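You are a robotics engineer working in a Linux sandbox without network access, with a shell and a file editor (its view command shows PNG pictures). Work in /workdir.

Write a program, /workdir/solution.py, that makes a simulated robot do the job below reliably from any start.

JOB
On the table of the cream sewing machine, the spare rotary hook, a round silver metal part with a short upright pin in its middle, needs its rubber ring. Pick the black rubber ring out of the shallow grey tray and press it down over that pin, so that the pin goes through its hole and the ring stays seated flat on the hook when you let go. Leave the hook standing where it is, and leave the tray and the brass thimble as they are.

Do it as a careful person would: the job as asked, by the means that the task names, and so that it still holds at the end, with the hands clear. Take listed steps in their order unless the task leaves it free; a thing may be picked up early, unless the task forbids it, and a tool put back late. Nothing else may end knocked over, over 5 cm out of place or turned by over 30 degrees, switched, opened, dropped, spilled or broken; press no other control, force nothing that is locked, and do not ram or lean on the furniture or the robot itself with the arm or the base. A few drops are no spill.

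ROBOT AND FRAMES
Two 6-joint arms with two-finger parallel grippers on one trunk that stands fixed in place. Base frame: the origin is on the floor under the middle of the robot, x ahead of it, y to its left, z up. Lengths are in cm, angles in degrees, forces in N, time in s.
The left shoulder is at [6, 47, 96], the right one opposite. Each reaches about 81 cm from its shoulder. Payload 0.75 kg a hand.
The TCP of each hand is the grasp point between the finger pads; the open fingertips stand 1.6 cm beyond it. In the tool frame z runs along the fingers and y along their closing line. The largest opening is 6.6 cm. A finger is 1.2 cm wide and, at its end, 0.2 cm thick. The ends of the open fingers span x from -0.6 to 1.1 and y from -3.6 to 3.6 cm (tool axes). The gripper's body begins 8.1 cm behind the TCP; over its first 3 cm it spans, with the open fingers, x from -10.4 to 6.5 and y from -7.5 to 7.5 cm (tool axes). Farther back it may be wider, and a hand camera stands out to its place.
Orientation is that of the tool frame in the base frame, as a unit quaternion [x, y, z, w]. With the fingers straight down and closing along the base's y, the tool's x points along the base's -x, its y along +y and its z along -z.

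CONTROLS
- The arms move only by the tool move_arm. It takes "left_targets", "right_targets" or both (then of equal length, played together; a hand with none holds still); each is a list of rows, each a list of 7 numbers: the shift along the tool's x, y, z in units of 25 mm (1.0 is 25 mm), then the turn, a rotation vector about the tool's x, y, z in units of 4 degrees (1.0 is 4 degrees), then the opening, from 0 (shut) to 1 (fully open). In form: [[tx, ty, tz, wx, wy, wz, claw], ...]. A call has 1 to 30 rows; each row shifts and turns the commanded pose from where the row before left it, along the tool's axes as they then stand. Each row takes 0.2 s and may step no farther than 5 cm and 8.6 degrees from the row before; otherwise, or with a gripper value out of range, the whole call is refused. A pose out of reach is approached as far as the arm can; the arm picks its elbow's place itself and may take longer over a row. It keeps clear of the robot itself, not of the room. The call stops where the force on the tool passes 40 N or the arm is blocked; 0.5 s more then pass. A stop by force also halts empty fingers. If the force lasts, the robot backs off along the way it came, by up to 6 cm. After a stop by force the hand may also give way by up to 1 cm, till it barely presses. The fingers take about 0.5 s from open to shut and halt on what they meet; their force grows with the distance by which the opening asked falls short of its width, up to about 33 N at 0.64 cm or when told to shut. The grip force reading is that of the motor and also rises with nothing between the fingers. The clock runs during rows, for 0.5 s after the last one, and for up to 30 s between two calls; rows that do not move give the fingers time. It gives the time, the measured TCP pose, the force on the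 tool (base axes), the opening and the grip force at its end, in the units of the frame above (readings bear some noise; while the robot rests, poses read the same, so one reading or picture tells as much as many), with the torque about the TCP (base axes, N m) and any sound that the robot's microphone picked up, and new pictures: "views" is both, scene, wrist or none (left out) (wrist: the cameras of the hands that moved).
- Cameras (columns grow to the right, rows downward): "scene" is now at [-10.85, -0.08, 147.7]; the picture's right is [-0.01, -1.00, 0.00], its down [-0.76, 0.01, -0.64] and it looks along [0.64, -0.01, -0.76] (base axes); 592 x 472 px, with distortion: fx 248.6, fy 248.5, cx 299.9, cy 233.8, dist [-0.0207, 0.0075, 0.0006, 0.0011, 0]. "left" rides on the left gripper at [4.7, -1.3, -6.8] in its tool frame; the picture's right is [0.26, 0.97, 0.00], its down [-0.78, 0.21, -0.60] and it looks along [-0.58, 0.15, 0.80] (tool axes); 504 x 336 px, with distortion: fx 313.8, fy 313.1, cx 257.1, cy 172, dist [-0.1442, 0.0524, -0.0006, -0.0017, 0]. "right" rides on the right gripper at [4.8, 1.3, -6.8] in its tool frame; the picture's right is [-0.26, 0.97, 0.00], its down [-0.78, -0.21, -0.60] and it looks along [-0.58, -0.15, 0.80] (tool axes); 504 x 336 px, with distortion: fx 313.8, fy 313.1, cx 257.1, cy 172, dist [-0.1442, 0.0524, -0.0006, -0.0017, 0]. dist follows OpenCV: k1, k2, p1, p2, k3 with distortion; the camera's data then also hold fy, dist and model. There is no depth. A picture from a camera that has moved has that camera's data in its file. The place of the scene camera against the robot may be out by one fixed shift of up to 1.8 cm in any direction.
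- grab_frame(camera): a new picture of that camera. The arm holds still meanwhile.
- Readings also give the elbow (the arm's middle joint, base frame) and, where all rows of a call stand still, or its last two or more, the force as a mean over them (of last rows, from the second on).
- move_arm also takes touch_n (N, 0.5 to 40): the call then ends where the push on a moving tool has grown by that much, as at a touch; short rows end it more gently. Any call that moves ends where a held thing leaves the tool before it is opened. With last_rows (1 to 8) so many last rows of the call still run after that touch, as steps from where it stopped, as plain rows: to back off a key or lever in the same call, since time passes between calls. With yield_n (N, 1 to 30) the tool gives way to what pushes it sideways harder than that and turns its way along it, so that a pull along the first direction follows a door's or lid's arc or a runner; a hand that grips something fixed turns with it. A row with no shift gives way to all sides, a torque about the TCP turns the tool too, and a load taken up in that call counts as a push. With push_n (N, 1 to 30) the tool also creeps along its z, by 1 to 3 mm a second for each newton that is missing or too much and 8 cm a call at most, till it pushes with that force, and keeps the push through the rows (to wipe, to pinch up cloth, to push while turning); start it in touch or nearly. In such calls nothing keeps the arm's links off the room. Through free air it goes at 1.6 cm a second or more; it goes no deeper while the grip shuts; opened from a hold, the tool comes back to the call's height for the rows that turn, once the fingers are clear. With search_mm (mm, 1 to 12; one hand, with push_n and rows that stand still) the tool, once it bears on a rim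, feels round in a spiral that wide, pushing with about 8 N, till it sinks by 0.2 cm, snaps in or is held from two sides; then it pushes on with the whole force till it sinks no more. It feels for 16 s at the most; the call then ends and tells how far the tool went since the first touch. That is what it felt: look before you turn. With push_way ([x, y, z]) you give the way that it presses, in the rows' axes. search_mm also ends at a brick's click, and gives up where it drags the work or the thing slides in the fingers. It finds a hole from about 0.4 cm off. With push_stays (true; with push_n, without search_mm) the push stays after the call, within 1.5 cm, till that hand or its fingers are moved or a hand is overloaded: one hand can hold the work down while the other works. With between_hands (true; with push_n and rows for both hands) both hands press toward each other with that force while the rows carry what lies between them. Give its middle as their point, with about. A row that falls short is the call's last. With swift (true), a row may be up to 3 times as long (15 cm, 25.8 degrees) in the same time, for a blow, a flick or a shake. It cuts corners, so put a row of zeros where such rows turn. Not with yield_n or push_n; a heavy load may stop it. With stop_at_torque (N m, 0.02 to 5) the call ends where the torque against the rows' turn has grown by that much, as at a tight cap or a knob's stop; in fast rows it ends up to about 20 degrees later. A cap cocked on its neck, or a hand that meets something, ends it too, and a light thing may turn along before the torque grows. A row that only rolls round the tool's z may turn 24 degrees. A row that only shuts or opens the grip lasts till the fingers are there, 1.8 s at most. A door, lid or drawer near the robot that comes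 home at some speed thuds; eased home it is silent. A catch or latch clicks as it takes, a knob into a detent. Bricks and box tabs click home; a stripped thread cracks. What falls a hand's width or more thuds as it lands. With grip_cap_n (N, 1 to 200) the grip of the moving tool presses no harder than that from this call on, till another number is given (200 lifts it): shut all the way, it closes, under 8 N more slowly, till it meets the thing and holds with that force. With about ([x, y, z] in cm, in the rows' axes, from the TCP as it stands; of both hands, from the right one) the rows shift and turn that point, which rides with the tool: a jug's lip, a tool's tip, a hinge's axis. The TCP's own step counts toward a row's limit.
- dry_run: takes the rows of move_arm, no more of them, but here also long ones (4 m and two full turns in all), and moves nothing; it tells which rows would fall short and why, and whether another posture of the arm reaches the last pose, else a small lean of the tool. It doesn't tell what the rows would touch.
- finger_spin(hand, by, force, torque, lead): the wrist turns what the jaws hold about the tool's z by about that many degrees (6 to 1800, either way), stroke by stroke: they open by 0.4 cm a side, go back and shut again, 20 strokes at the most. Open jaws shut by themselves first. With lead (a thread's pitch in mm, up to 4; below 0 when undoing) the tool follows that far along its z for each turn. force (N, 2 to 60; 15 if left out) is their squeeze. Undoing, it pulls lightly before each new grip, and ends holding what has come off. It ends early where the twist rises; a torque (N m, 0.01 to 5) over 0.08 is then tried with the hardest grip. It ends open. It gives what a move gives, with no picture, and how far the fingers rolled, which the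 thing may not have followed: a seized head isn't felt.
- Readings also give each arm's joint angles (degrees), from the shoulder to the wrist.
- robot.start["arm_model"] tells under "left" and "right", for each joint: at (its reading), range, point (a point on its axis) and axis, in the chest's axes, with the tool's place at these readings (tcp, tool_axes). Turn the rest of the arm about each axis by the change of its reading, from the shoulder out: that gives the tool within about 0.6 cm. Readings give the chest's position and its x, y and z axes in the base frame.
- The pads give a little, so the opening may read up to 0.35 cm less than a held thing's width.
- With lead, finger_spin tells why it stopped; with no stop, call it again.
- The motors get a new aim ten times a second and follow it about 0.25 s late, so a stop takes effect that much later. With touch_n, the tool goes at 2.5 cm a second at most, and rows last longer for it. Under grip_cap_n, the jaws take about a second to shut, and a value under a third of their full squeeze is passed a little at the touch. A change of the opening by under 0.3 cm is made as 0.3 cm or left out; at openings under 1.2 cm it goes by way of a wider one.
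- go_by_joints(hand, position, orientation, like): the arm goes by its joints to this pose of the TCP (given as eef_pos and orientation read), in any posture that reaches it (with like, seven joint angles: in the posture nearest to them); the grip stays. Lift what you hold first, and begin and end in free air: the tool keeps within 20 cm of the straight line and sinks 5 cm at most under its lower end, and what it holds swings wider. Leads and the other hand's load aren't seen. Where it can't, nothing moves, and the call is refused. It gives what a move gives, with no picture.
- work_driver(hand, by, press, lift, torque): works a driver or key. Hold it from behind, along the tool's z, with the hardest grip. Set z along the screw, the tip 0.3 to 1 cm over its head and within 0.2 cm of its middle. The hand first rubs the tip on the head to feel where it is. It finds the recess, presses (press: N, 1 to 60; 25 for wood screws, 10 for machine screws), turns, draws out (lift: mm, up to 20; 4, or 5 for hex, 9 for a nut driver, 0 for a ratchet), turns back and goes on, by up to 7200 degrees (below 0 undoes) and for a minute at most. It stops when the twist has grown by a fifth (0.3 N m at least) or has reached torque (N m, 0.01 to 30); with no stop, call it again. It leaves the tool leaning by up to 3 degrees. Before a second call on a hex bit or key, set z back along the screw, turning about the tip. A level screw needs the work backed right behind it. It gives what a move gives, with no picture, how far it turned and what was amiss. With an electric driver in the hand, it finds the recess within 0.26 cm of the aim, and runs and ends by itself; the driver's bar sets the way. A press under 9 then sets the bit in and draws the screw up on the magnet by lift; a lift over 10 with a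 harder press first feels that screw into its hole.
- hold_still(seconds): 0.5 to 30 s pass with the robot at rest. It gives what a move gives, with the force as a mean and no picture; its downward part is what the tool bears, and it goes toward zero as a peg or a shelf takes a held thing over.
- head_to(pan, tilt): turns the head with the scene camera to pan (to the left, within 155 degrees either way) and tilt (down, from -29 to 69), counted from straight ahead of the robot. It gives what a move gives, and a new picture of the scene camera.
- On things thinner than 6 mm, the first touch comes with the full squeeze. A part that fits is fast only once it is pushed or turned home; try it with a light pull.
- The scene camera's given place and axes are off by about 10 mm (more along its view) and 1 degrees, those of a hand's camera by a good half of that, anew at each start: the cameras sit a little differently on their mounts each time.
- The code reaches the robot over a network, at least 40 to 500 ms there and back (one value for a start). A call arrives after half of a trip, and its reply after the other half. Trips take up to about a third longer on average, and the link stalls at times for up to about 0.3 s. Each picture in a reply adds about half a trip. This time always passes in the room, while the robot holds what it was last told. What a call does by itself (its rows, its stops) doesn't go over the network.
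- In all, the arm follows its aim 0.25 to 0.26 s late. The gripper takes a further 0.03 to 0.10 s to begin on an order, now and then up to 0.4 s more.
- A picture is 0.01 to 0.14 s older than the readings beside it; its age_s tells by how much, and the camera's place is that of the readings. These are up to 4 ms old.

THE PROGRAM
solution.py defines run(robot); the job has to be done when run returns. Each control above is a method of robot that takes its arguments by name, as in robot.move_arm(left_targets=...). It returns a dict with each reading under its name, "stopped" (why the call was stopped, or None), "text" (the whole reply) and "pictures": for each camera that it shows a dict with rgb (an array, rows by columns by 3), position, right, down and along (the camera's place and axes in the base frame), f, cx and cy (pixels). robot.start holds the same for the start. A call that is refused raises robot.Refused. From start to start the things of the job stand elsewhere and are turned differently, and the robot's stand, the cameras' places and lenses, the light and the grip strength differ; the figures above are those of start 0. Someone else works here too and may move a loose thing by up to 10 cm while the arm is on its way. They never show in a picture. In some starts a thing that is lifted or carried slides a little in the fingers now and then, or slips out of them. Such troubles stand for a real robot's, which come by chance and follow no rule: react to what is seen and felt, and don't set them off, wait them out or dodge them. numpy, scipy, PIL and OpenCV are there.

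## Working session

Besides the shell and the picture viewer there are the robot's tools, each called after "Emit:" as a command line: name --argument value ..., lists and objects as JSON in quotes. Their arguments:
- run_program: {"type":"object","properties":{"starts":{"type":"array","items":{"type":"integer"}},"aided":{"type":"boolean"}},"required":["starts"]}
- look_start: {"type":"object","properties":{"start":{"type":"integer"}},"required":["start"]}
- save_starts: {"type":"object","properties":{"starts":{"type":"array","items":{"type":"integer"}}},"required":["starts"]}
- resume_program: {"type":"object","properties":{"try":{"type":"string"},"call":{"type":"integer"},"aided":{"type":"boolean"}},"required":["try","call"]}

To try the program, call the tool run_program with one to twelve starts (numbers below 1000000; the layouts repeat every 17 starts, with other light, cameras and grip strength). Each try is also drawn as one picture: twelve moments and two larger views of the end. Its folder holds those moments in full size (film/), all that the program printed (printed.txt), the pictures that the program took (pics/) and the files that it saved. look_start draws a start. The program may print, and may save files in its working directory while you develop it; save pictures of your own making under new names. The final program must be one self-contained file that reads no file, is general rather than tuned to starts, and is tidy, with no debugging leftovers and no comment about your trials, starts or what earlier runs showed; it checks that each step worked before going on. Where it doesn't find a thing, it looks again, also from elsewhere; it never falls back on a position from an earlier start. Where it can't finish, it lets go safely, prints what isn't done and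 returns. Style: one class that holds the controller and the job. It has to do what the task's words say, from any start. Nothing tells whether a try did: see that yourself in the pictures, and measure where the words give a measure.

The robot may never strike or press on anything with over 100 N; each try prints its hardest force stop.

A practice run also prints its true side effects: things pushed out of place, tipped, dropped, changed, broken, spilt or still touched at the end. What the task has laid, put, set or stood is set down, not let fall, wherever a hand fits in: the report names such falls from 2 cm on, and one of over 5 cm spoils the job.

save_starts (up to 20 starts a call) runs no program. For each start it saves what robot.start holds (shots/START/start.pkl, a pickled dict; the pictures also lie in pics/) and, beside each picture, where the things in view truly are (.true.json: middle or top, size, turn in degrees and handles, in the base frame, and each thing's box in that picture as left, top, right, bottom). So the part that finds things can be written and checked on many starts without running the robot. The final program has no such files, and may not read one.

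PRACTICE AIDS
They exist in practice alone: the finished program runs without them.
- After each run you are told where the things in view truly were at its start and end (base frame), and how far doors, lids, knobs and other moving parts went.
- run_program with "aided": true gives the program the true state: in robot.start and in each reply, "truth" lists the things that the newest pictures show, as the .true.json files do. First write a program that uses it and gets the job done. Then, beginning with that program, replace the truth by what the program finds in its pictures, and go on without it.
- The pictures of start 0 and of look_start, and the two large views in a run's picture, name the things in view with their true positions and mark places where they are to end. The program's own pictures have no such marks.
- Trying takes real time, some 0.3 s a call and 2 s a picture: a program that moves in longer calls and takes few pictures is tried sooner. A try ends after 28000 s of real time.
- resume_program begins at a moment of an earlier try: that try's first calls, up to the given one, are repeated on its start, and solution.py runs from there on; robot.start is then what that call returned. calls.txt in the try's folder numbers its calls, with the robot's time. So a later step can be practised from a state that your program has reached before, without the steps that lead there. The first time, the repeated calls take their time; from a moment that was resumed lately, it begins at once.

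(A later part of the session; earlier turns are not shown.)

View /workdir/dev/m204.png

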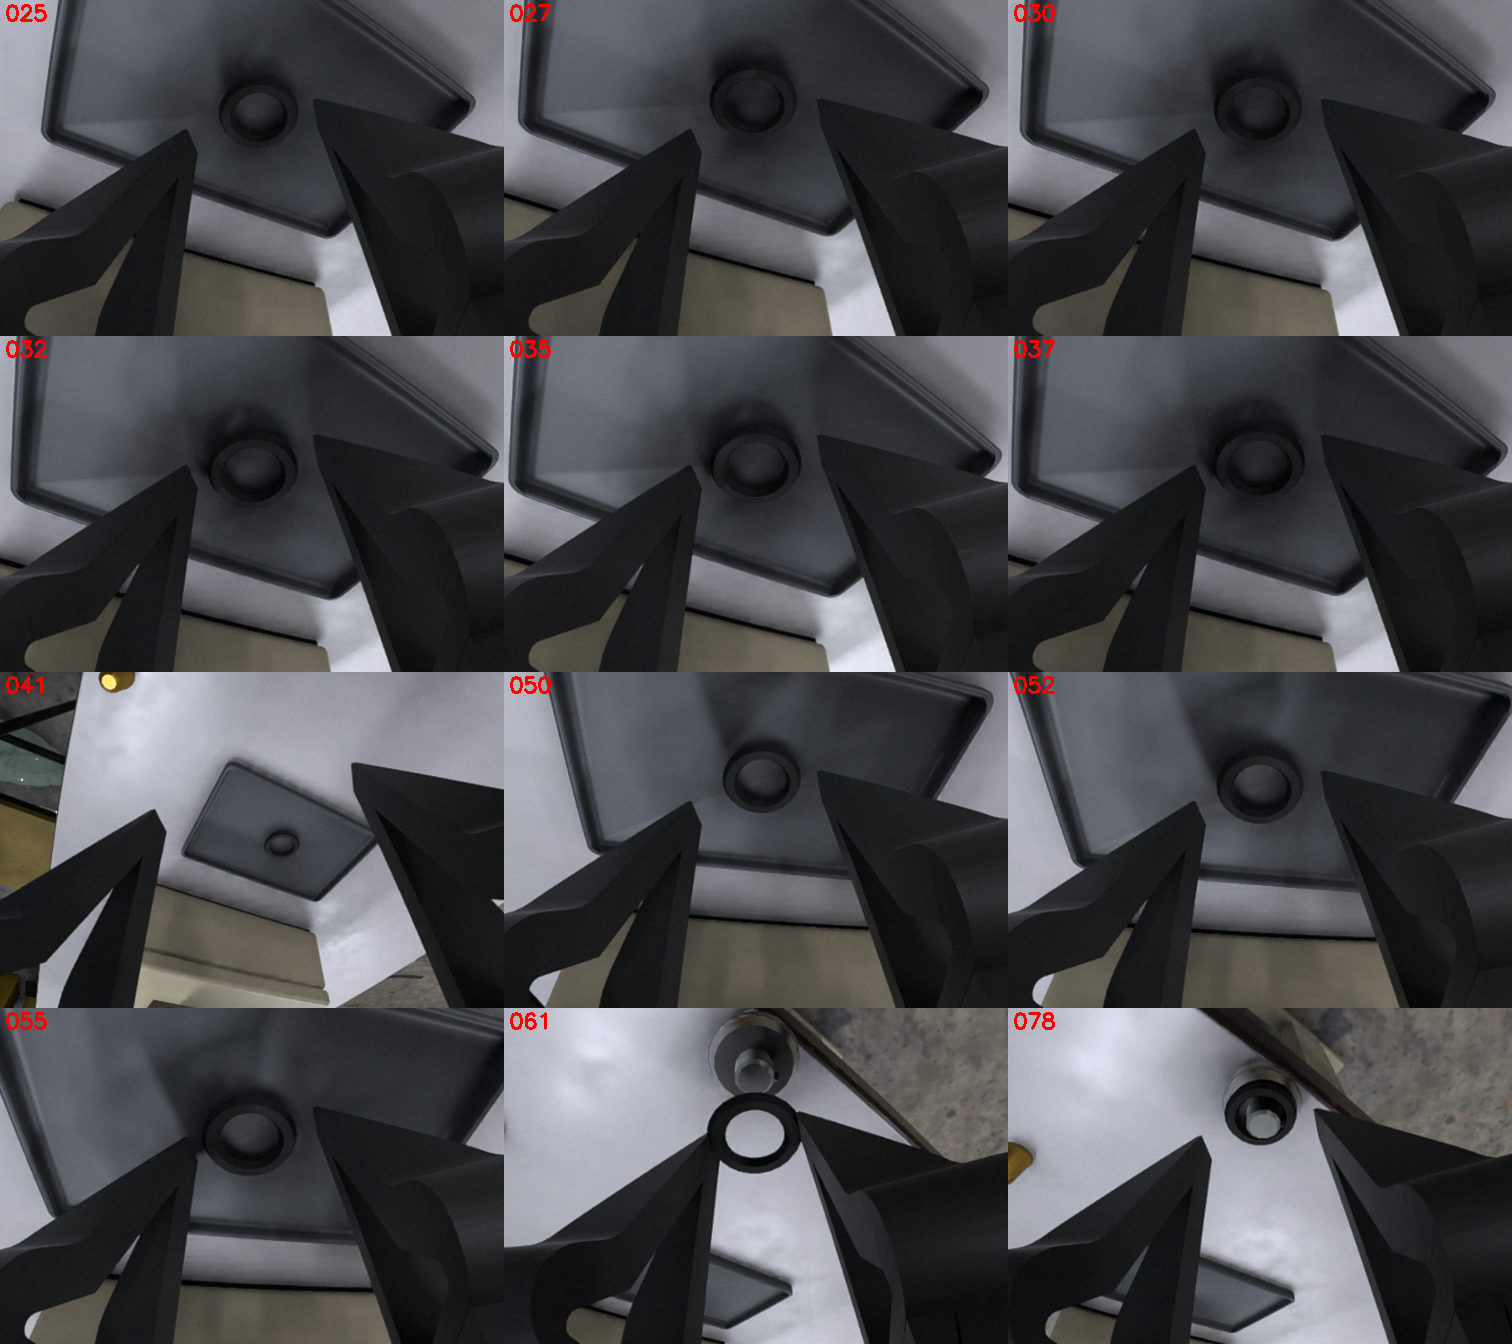

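Emit:
run_program --starts '[212,213,214,215,216,300,301,302,303,304,305,306]'

```text
start 212: the program ran to its end; ended at 84 s after 44 calls; force stops 0; side effects: none; picture: runs/025_start212/film.png
truly, at the start (base frame, cm): new winder tyre middle [49.0, 4.8, 73.7], turned -90.0 degrees; new rotary hook middle [37.9, 15.5, 74.4], turned 124.0 degrees; label tray middle [49.0, 4.8, 73.5], turned 0.0 degrees; new thimble middle [42.0, -11.2, 74.0], turned -90.0 degrees; coverstitch machine foot lifter middle [64.9, -6.3, 92.2], turned to 70.0 degrees (shut 0.0, open 70.0); coverstitch machine presser foot middle [67.0, -13.5, 86.3], slid to 1.2 (shut 0.0, open 1.2)
truly, at the end (base frame, cm): new winder tyre middle [37.9, 15.6, 74.9], turned -90.0 degrees; new rotary hook middle [37.9, 15.5, 74.4], turned 124.0 degrees; new thimble middle [42.0, -11.2, 74.0], turned -90.0 degrees; label tray middle [49.0, 4.8, 73.5], turned 0.0 degrees; coverstitch machine presser foot middle [67.0, -13.5, 86.3], slid to 1.2 (shut 0.0, open 1.2); coverstitch machine foot lifter middle [64.9, -6.3, 92.2], turned to 70.0 degrees (shut 0.0, open 70.0)
truly, parts that move: coverstitch machine foot lifter turns from 0 (shut) to 70 (open) degrees: 70 at the start, 70 to 70 on the way, 70 at the end; coverstitch machine presser foot slides from 0 (shut) to 12 (open) mm: 12 at the start, 12 to 12 on the way, 12 at the end; coverstitch machine first tension knob turns from 0 (shut) to 180 (open) degrees: 90 at the start, 90 to 90 on the way, 90 at the end; coverstitch machine looper cover turns from 0 (shut) to 85 (open) degrees: 0 at the start, 0 to 0 on the way, 0 at the end
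Done: the ring is seated on the hook.

start 213: the program ran to its end; ended at 79 s after 46 calls; force stops 0; side effects: none; picture: runs/025_start213/film.png
truly, at the start (base frame, cm): new winder tyre middle [49.2, 0.0, 73.7], turned -90.0 degrees; new rotary hook middle [39.6, 11.3, 74.4], turned -172.0 degrees; new thimble middle [42.2, -16.0, 74.0], turned -90.0 degrees; label tray middle [49.2, 0.0, 73.5], turned 0.0 degrees; coverstitch machine foot lifter middle [69.9, -1.3, 92.2], turned to 70.0 degrees (shut 0.0, open 70.0); coverstitch machine needle bar middle [72.0, -10.0, 88.6], slid to 0.0 (shut 0.0, open 2.4); coverstitch machine presser foot middle [72.0, -8.5, 86.3], slid to 1.2 (shut 0.0, open 1.2)
truly, at the end (base frame, cm): new winder tyre middle [39.6, 11.3, 74.9], turned -89.0 degrees; new rotary hook middle [39.7, 11.2, 74.4], turned -173.0 degrees; new thimble middle [42.2, -16.0, 74.0], turned -90.0 degrees
truly, parts that move: coverstitch machine foot lifter turns from 0 (shut) to 70 (open) degrees: 70 at the start, 70 to 70 on the way, 70 at the end; coverstitch machine needle bar slides from 0 (shut) to 24 (open) mm: 0 at the start, 0 to 0 on the way, 0 at the end; coverstitch machine presser foot slides from 0 (shut) to 12 (open) mm: 12 at the start, 12 to 12 on the way, 12 at the end; coverstitch machine first tension knob turns from 0 (shut) to 180 (open) degrees: 90 at the start, 90 to 90 on the way, 90 at the end; coverstitch machine looper cover turns from 0 (shut) to 85 (open) degrees: 0 at the start, 0 to 0 on the way, 0 at the end
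Done: the ring is seated on the hook.

start 214: the program ran to its end; ended at 88 s after 50 calls; force stops 0; side effects: none; picture: runs/025_start214/film.png
truly, at the start (base frame, cm): new winder tyre middle [54.0, -7.4, 73.7], turned -90.0 degrees; new rotary hook middle [36.1, 0.2, 74.4], turned -141.0 degrees; new thimble middle [47.0, -23.4, 74.0], turned -90.0 degrees; label tray middle [54.0, -7.4, 73.5], turned 0.0 degrees; coverstitch machine foot lifter middle [69.9, -1.3, 92.2], turned to 70.0 degrees (shut 0.0, open 70.0)
truly, at the end (base frame, cm): new winder tyre middle [36.0, 0.1, 74.9], turned -71.0 degrees; new rotary hook middle [36.1, 0.2, 74.4], turned -141.0 degrees; new thimble middle [47.0, -23.4, 74.0], turned -90.0 degrees; label tray middle [54.0, -7.4, 73.5], turned 0.0 degrees
truly, parts that move: coverstitch machine foot lifter turns from 0 (shut) to 70 (open) degrees: 70 at the start, 70 to 70 on the way, 70 at the end; coverstitch machine needle bar slides from 0 (shut) to 24 (open) mm: 0 at the start, 0 to 0 on the way, 0 at the end; coverstitch machine presser foot slides from 0 (shut) to 12 (open) mm: 12 at the start, 12 to 12 on the way, 12 at the end; coverstitch machine first tension knob turns from 0 (shut) to 180 (open) degrees: 90 at the start, 90 to 90 on the way, 90 at the end; coverstitch machine feed dog slides from -6 (shut) to 6 (open) mm: 0 at the start, 0 to 0 on the way, 0 at the end
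Done: the ring is seated on the hook.

start 215: the program ran to its end; ended at 79 s after 44 calls; force stops 0; side effects: none; picture: runs/025_start215/film.png
truly, at the start (base frame, cm): new winder tyre middle [50.9, 5.0, 73.7], turned -90.0 degrees; new rotary hook middle [42.5, 2.7, 74.4], turned -159.0 degrees; new thimble middle [43.9, -11.0, 74.0], turned -90.0 degrees; label tray middle [50.9, 5.0, 73.5], turned 0.0 degrees; coverstitch machine foot lifter middle [69.9, 3.7, 92.2], turned to 70.0 degrees (shut 0.0, open 70.0)
truly, at the end (base frame, cm): new winder tyre middle [42.5, 2.6, 74.9], turned -98.0 degrees; new rotary hook middle [42.5, 2.6, 74.4], turned -159.0 degrees; new thimble middle [43.9, -11.0, 74.0], turned -90.0 degrees; label tray middle [50.9, 5.0, 73.5], turned 0.0 degrees
truly, parts that move: coverstitch machine foot lifter turns from 0 (shut) to 70 (open) degrees: 70 at the start, 70 to 70 on the way, 70 at the end; coverstitch machine presser foot slides from 0 (shut) to 12 (open) mm: 12 at the start, 12 to 12 on the way, 12 at the end; coverstitch machine needle bar slides from 0 (shut) to 24 (open) mm: 0 at the start, 0 to 0 on the way, 0 at the end; coverstitch machine feed dog slides from -6 (shut) to 6 (open) mm: 0 at the start, 0 to 0 on the way, 0 at the end; coverstitch machine first tension knob turns from 0 (shut) to 180 (open) degrees: 90 at the start, 90 to 90 on the way, 90 at the end; coverstitch machine looper cover turns from 0 (shut) to 85 (open) degrees: 0 at the start, 0 to 0 on the way, 0 at the end; coverstitch machine second tension knob turns from 0 (shut) to 180 (open) degrees: 90 at the start, 90 to 90 on the way, 90 at the end
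Done: the ring is seated on the hook.

start 216: the program ran to its end; ended at 108 s after 61 calls; force stops 0; side effects: none; picture: runs/025_start216/film.png
truly, at the start (base frame, cm): new winder tyre middle [53.0, -5.0, 73.7], turned -90.0 degrees; new rotary hook middle [31.5, -2.9, 74.4], turned -100.0 degrees; new thimble middle [46.0, -21.0, 74.0], turned -90.0 degrees; coverstitch machine needle bar middle [67.0, -15.0, 88.6], slid to 0.0 (shut 0.0, open 2.4); coverstitch machine presser foot middle [67.0, -13.5, 86.3], slid to 1.2 (shut 0.0, open 1.2); coverstitch machine foot lifter middle [64.9, -6.3, 92.2], turned to 70.0 degrees (shut 0.0, open 70.0); coverstitch machine first tension knob middle [76.0, -19.1, 100.5], turned to 90.0 degrees (shut 0.0, open 180.0); label tray middle [53.0, -5.0, 73.5], turned 0.0 degrees; coverstitch machine looper cover middle [79.0, -22.2, 77.2], turned to 0.0 degrees (shut 0.0, open 85.0)
truly, at the end (base frame, cm): new winder tyre middle [31.5, -3.0, 74.9], turned -72.0 degrees; new rotary hook middle [31.5, -3.0, 74.4], turned -100.0 degrees; new thimble middle [46.0, -21.0, 74.0], turned -90.0 degrees; coverstitch machine presser foot middle [67.0, -13.5, 86.3], slid to 1.2 (shut 0.0, open 1.2); label tray middle [53.0, -5.0, 73.5], turned 0.0 degrees; coverstitch machine foot lifter middle [64.9, -6.3, 92.2], turned to 70.0 degrees (shut 0.0, open 70.0)
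truly, parts that move: coverstitch machine needle bar slides from 0 (shut) to 24 (open) mm: 0 at the start, 0 to 0 on the way, 0 at the end; coverstitch machine presser foot slides from 0 (shut) to 12 (open) mm: 12 at the start, 12 to 12 on the way, 12 at the end; coverstitch machine foot lifter turns from 0 (shut) to 70 (open) degrees: 70 at the start, 70 to 70 on the way, 70 at the end; coverstitch machine first tension knob turns from 0 (shut) to 180 (open) degrees: 90 at the start, 90 to 90 on the way, 90 at the end; coverstitch machine looper cover turns from 0 (shut) to 85 (open) degrees: 0 at the start, 0 to 0 on the way, 0 at the end; coverstitch machine feed dog slides from -6 (shut) to 6 (open) mm: 0 at the start, 0 to 0 on the way, 0 at the end; coverstitch machine stitch dial turns from 0 (shut) to 140 (open) degrees: 70 at the start, 70 to 70 on the way, 70 at the end
Done: the ring is seated on the hook.

start 300: the program ran to its end; ended at 84 s after 48 calls; force stops 0; side effects: none; picture: runs/025_start300/film.png
truly, at the start (base frame, cm): new winder tyre middle [50.9, 5.0, 73.7], turned -90.0 degrees; new rotary hook middle [42.5, 2.7, 74.4], turned -159.0 degrees; new thimble middle [43.9, -11.0, 74.0], turned -90.0 degrees; label tray middle [50.9, 5.0, 73.5], turned 0.0 degrees; coverstitch machine foot lifter middle [69.9, 3.7, 92.2], turned to 70.0 degrees (shut 0.0, open 70.0); coverstitch machine needle bar middle [72.0, -5.0, 88.6], slid to 0.0 (shut 0.0, open 2.4); coverstitch machine presser foot middle [72.0, -3.5, 86.3], slid to 1.2 (shut 0.0, open 1.2)
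truly, at the end (base frame, cm): new winder tyre middle [42.7, 2.7, 74.9], turned -92.0 degrees; new rotary hook middle [42.6, 2.6, 74.4], turned -159.0 degrees; new thimble middle [43.9, -11.0, 74.0], turned -90.0 degrees; label tray middle [50.9, 5.0, 73.5], turned 0.0 degrees
truly, parts that move: coverstitch machine foot lifter turns from 0 (shut) to 70 (open) degrees: 70 at the start, 70 to 70 on the way, 70 at the end; coverstitch machine needle bar slides from 0 (shut) to 24 (open) mm: 0 at the start, 0 to 0 on the way, 0 at the end; coverstitch machine presser foot slides from 0 (shut) to 12 (open) mm: 12 at the start, 12 to 12 on the way, 12 at the end; coverstitch machine feed dog slides from -6 (shut) to 6 (open) mm: 0 at the start, 0 to 0 on the way, 0 at the end; coverstitch machine first tension knob turns from 0 (shut) to 180 (open) degrees: 90 at the start, 90 to 90 on the way, 90 at the end; coverstitch machine looper cover turns from 0 (shut) to 85 (open) degrees: 0 at the start, 0 to 0 on the way, 0 at the end; coverstitch machine second tension knob turns from 0 (shut) to 180 (open) degrees: 90 at the start, 90 to 90 on the way, 90 at the end
Done: the ring is seated on the hook.

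start 301: the program ran to its end; ended at 92 s after 48 calls; force stops 0; side effects: none; picture: runs/025_start301/film.png
truly, at the start (base frame, cm): new winder tyre middle [53.0, -5.0, 73.7], turned -90.0 degrees; new rotary hook middle [31.5, -2.9, 74.4], turned -100.0 degrees; new thimble middle [46.0, -21.0, 74.0], turned -90.0 degrees; coverstitch machine foot lifter middle [64.9, -6.3, 92.2], turned to 70.0 degrees (shut 0.0, open 70.0); coverstitch machine needle bar middle [67.0, -15.0, 88.6], slid to 0.0 (shut 0.0, open 2.4); label tray middle [53.0, -5.0, 73.5], turned 0.0 degrees; coverstitch machine presser foot middle [67.0, -13.5, 86.3], slid to 1.2 (shut 0.0, open 1.2); coverstitch machine feed dog middle [67.0, -14.9, 81.6], slid to 0.0 (shut -0.6, open 0.6); coverstitch machine first tension knob middle [76.0, -19.1, 100.5], turned to 90.0 degrees (shut 0.0, open 180.0)
truly, at the end (base frame, cm): new winder tyre middle [31.6, -2.9, 74.9], turned -72.0 degrees; new rotary hook middle [31.6, -2.9, 74.4], turned -100.0 degrees; new thimble middle [46.0, -21.0, 74.0], turned -90.0 degrees; coverstitch machine presser foot middle [67.0, -13.5, 86.3], slid to 1.2 (shut 0.0, open 1.2); label tray middle [53.0, -5.0, 73.5], turned 0.0 degrees; coverstitch machine foot lifter middle [64.9, -6.3, 92.2], turned to 70.0 degrees (shut 0.0, open 70.0)
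truly, parts that move: coverstitch machine foot lifter turns from 0 (shut) to 70 (open) degrees: 70 at the start, 70 to 70 on the way, 70 at the end; coverstitch machine needle bar slides from 0 (shut) to 24 (open) mm: 0 at the start, 0 to 0 on the way, 0 at the end; coverstitch machine presser foot slides from 0 (shut) to 12 (open) mm: 12 at the start, 12 to 12 on the way, 12 at the end; coverstitch machine feed dog slides from -6 (shut) to 6 (open) mm: 0 at the start, 0 to 0 on the way, 0 at the end; coverstitch machine first tension knob turns from 0 (shut) to 180 (open) degrees: 90 at the start, 90 to 90 on the way, 90 at the end; coverstitch machine looper cover turns from 0 (shut) to 85 (open) degrees: 0 at the start, 0 to 0 on the way, 0 at the end; coverstitch machine third tension knob turns from 0 (shut) to 180 (open) degrees: 90 at the start, 90 to 90 on the way, 90 at the end
Done: the ring is seated on the hook.

start 302: the program ran to its end; ended at 189 s after 104 calls; force stops 0; side effects: none; picture: runs/025_start302/film.png
truly, at the start (base frame, cm): new winder tyre middle [54.0, 2.2, 73.7], turned -90.0 degrees; new rotary hook middle [36.0, -7.4, 74.4], turned -24.0 degrees; new thimble middle [47.0, -13.8, 74.0], turned -90.0 degrees; label tray middle [54.0, 2.2, 73.5], turned 0.0 degrees; coverstitch machine foot lifter middle [69.9, -6.3, 92.2], turned to 70.0 degrees (shut 0.0, open 70.0); coverstitch machine needle bar middle [72.0, -15.0, 88.6], slid to 0.0 (shut 0.0, open 2.4); coverstitch machine presser foot middle [72.0, -13.5, 86.3], slid to 1.2 (shut 0.0, open 1.2)
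truly, at the end (base frame, cm): new winder tyre middle [36.5, -7.8, 74.9], turned -133.0 degrees; new rotary hook middle [36.5, -7.7, 74.4], turned -21.0 degrees; new thimble middle [47.0, -13.8, 74.0], turned -90.0 degrees
truly, parts that move: coverstitch machine foot lifter turns from 0 (shut) to 70 (open) degrees: 70 at the start, 70 to 70 on the way, 70 at the end; coverstitch machine needle bar slides from 0 (shut) to 24 (open) mm: 0 at the start, 0 to 0 on the way, 0 at the end; coverstitch machine presser foot slides from 0 (shut) to 12 (open) mm: 12 at the start, 12 to 12 on the way, 12 at the end; coverstitch machine looper cover turns from 0 (shut) to 85 (open) degrees: 0 at the start, 0 to 0 on the way, 0 at the end; coverstitch machine first tension knob turns from 0 (shut) to 180 (open) degrees: 90 at the start, 90 to 90 on the way, 90 at the end; coverstitch machine feed dog slides from -6 (shut) to 6 (open) mm: 0 at the start, 0 to 0 on the way, 0 at the end
Done: the ring is seated on the hook.

start 303: the program ran to its end; ended at 128 s after 74 calls; force stops 0; side effects: none; picture: runs/025_start303/film.png
truly, at the start (base frame, cm): new winder tyre middle [49.0, -3.5, 73.7], turned -90.0 degrees; new rotary hook middle [39.9, -0.7, 74.4], turned 24.0 degrees; new thimble middle [42.0, -19.5, 74.0], turned -90.0 degrees; coverstitch machine foot lifter middle [64.9, -1.3, 92.2], turned to 70.0 degrees (shut 0.0, open 70.0); label tray middle [49.0, -3.5, 73.5], turned 0.0 degrees; coverstitch machine presser foot middle [67.0, -8.5, 86.3], slid to 1.2 (shut 0.0, open 1.2); coverstitch machine first tension knob middle [76.0, -14.1, 100.5], turned to 90.0 degrees (shut 0.0, open 180.0)
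truly, at the end (base frame, cm): new winder tyre middle [40.0, -0.7, 74.9], turned -63.0 degrees; new rotary hook middle [40.1, -0.6, 74.4], turned 26.0 degrees; new thimble middle [42.0, -19.5, 74.0], turned -90.0 degrees; label tray middle [49.0, -3.5, 73.5], turned 0.0 degrees
truly, parts that move: coverstitch machine foot lifter turns from 0 (shut) to 70 (open) degrees: 70 at the start, 70 to 70 on the way, 70 at the end; coverstitch machine presser foot slides from 0 (shut) to 12 (open) mm: 12 at the start, 12 to 12 on the way, 12 at the end; coverstitch machine first tension knob turns from 0 (shut) to 180 (open) degrees: 90 at the start, 90 to 90 on the way, 90 at the end; coverstitch machine feed dog slides from -6 (shut) to 6 (open) mm: 0 at the start, 0 to 0 on the way, 0 at the end; coverstitch machine looper cover turns from 0 (shut) to 85 (open) degrees: 0 at the start, 0 to 0 on the way, 0 at the end; coverstitch machine needle bar slides from 0 (shut) to 24 (open) mm: 0 at the start, 0 to 0 on the way, 0 at the end
Done: the ring is seated on the hook.

start 304: the program ran to its end; ended at 95 s after 46 calls; force stops 0; side effects: none; picture: runs/025_start304/film.png
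truly, at the start (base frame, cm): new winder tyre middle [44.0, 13.8, 73.7], turned -90.0 degrees; new rotary hook middle [30.4, 4.1, 74.4], turned 80.0 degrees; coverstitch machine foot lifter middle [59.9, -1.3, 92.2], turned to 70.0 degrees (shut 0.0, open 70.0); new thimble middle [37.0, -2.2, 74.0], turned -90.0 degrees; coverstitch machine needle bar middle [62.0, -10.0, 88.6], slid to 0.0 (shut 0.0, open 2.4); label tray middle [44.0, 13.8, 73.5], turned 0.0 degrees; coverstitch machine presser foot middle [62.0, -8.5, 86.3], slid to 1.2 (shut 0.0, open 1.2)
truly, at the end (base frame, cm): new winder tyre middle [30.4, 4.1, 74.9], turned -111.0 degrees; new rotary hook middle [30.4, 4.0, 74.4], turned 80.0 degrees; label tray middle [44.0, 13.8, 73.5], turned 0.0 degrees; new thimble middle [37.0, -2.2, 74.0], turned -90.0 degrees; coverstitch machine presser foot middle [62.0, -8.5, 86.3], slid to 1.2 (shut 0.0, open 1.2); coverstitch machine feed dog middle [62.0, -9.9, 81.6], slid to 0.0 (shut -0.6, open 0.6); coverstitch machine foot lifter middle [59.9, -1.3, 92.2], turned to 70.0 degrees (shut 0.0, open 70.0)
truly, parts that move: coverstitch machine foot lifter turns from 0 (shut) to 70 (open) degrees: 70 at the start, 70 to 70 on the way, 70 at the end; coverstitch machine needle bar slides from 0 (shut) to 24 (open) mm: 0 at the start, 0 to 0 on the way, 0 at the end; coverstitch machine presser foot slides from 0 (shut) to 12 (open) mm: 12 at the start, 12 to 12 on the way, 12 at the end; coverstitch machine feed dog slides from -6 (shut) to 6 (open) mm: 0 at the start, 0 to 0 on the way, 0 at the end; coverstitch machine looper cover turns from 0 (shut) to 85 (open) degrees: 0 at the start, 0 to 0 on the way, 0 at the end
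Done: the ring is seated on the hook.

start 305: the program ran to its end; ended at 78 s after 46 calls; force stops 0; side effects: none; picture: runs/025_start305/film.png
truly, at the start (base frame, cm): new winder tyre middle [54.0, -5.2, 73.7], turned -90.0 degrees; new rotary hook middle [39.5, -11.5, 74.4], turned 114.0 degrees; new thimble middle [47.0, -21.2, 74.0], turned -90.0 degrees; coverstitch machine needle bar middle [72.0, -10.0, 88.6], slid to 0.0 (shut 0.0, open 2.4); label tray middle [54.0, -5.2, 73.5], turned 0.0 degrees; coverstitch machine presser foot middle [72.0, -8.5, 86.3], slid to 1.2 (shut 0.0, open 1.2); coverstitch machine foot lifter middle [69.9, -1.3, 92.2], turned to 70.0 degrees (shut 0.0, open 70.0); coverstitch machine first tension knob middle [81.0, -14.1, 100.5], turned to 90.0 degrees (shut 0.0, open 180.0)
truly, at the end (base frame, cm): new winder tyre middle [39.5, -11.4, 74.9], turned -87.0 degrees; new rotary hook middle [39.4, -11.5, 74.4], turned 114.0 degrees; new thimble middle [47.0, -21.2, 74.0], turned -90.0 degrees; label tray middle [54.0, -5.2, 73.5], turned 0.0 degrees
truly, parts that move: coverstitch machine needle bar slides from 0 (shut) to 24 (open) mm: 0 at the start, 0 to 0 on the way, 0 at the end; coverstitch machine presser foot slides from 0 (shut) to 12 (open) mm: 12 at the start, 12 to 12 on the way, 12 at the end; coverstitch machine foot lifter turns from 0 (shut) to 70 (open) degrees: 70 at the start, 70 to 70 on the way, 70 at the end; coverstitch machine first tension knob turns from 0 (shut) to 180 (open) degrees: 90 at the start, 90 to 90 on the way, 90 at the end; coverstitch machine feed dog slides from -6 (shut) to 6 (open) mm: 0 at the start, 0 to 0 on the way, 0 at the end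; coverstitch machine looper cover turns from 0 (shut) to 85 (open) degrees: 0 at the start, 0 to 0 on the way, 0 at the end
Done: the ring is seated on the hook.

start 306: the program ran to its end; ended at 122 s after 69 calls; force stops 0; side effects: none; picture: runs/025_start306/film.png
truly, at the start (base frame, cm): new winder tyre middle [49.0, -7.7, 73.7], turned -90.0 degrees; new rotary hook middle [30.6, -14.9, 74.4], turned -157.0 degrees; new thimble middle [42.0, -23.7, 74.0], turned -90.0 degrees; coverstitch machine needle bar middle [67.0, -10.0, 88.6], slid to 0.0 (shut 0.0, open 2.4); coverstitch machine presser foot middle [67.0, -8.5, 86.3], slid to 1.2 (shut 0.0, open 1.2); label tray middle [49.0, -7.7, 73.5], turned 0.0 degrees; coverstitch machine foot lifter middle [64.9, -1.3, 92.2], turned to 70.0 degrees (shut 0.0, open 70.0); coverstitch machine first tension knob middle [76.0, -14.1, 100.5], turned to 90.0 degrees (shut 0.0, open 180.0); coverstitch machine second tension knob middle [81.0, -14.1, 100.2], turned to 90.0 degrees (shut 0.0, open 180.0)
truly, at the end (base frame, cm): new winder tyre middle [30.6, -14.6, 74.9], turned -59.0 degrees; new rotary hook middle [30.7, -14.7, 74.4], turned -156.0 degrees; new thimble middle [42.0, -23.7, 74.0], turned -90.0 degrees; label tray middle [49.1, -7.5, 73.5], turned 0.0 degrees
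truly, parts that move: coverstitch machine needle bar slides from 0 (shut) to 24 (open) mm: 0 at the start, 0 to 0 on the way, 0 at the end; coverstitch machine presser foot slides from 0 (shut) to 12 (open) mm: 12 at the start, 12 to 12 on the way, 12 at the end; coverstitch machine foot lifter turns from 0 (shut) to 70 (open) degrees: 70 at the start, 70 to 70 on the way, 70 at the end; coverstitch machine first tension knob turns from 0 (shut) to 180 (open) degrees: 90 at the start, 90 to 90 on the way, 90 at the end; coverstitch machine second tension knob turns from 0 (shut) to 180 (open) degrees: 90 at the start, 90 to 90 on the way, 90 at the end; coverstitch machine feed dog slides from -6 (shut) to 6 (open) mm: 0 at the start, 0 to 0 on the way, 0 at the end; coverstitch machine looper cover turns from 0 (shut) to 85 (open) degrees: 0 at the start, 0 to 0 on the way, 0 at the end
Done: the ring is seated on the hook.
```

```bash
cd /workdir && cat > dev/mont.py <<'E'
import cv2, numpy as np, glob, sys, os
def mont(run, first=0, last=999, cols=6, sc=0.62, out=None):
    fs=[f for f in sorted(glob.glob(f'/workdir/runs/{run}/pics/*.png')) if 'scene' not in f and first<=int(os.path.basename(f)[:3])<=last]
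    ims=[]
    for f in fs:
        im=cv2.resize(cv2.imread(f),None,fx=sc,fy=sc,interpolation=cv2.INTER_AREA); im=np.uint8(255*(im/255.)**0.75)
        cv2.putText(im,os.path.basename(f)[:5],(5,20),0,0.6,(0,0,255),2); ims.append(im)
    while len(ims)%cols: ims.append(0*ims[0])
    cv2.imwrite(out or f'/workdir/dev/m_{run}.png',np.vstack([np.hstack(ims[i:i+cols]) for i in range(0,len(ims),cols)]))
if __name__=='__main__':
    mont(sys.argv[1], *[int(a) for a in sys.argv[2:5]])
E
for s in 302 303 306 216; do python3 dev/mont.py 025_start$s 15; done
```

```text
(no output)
```

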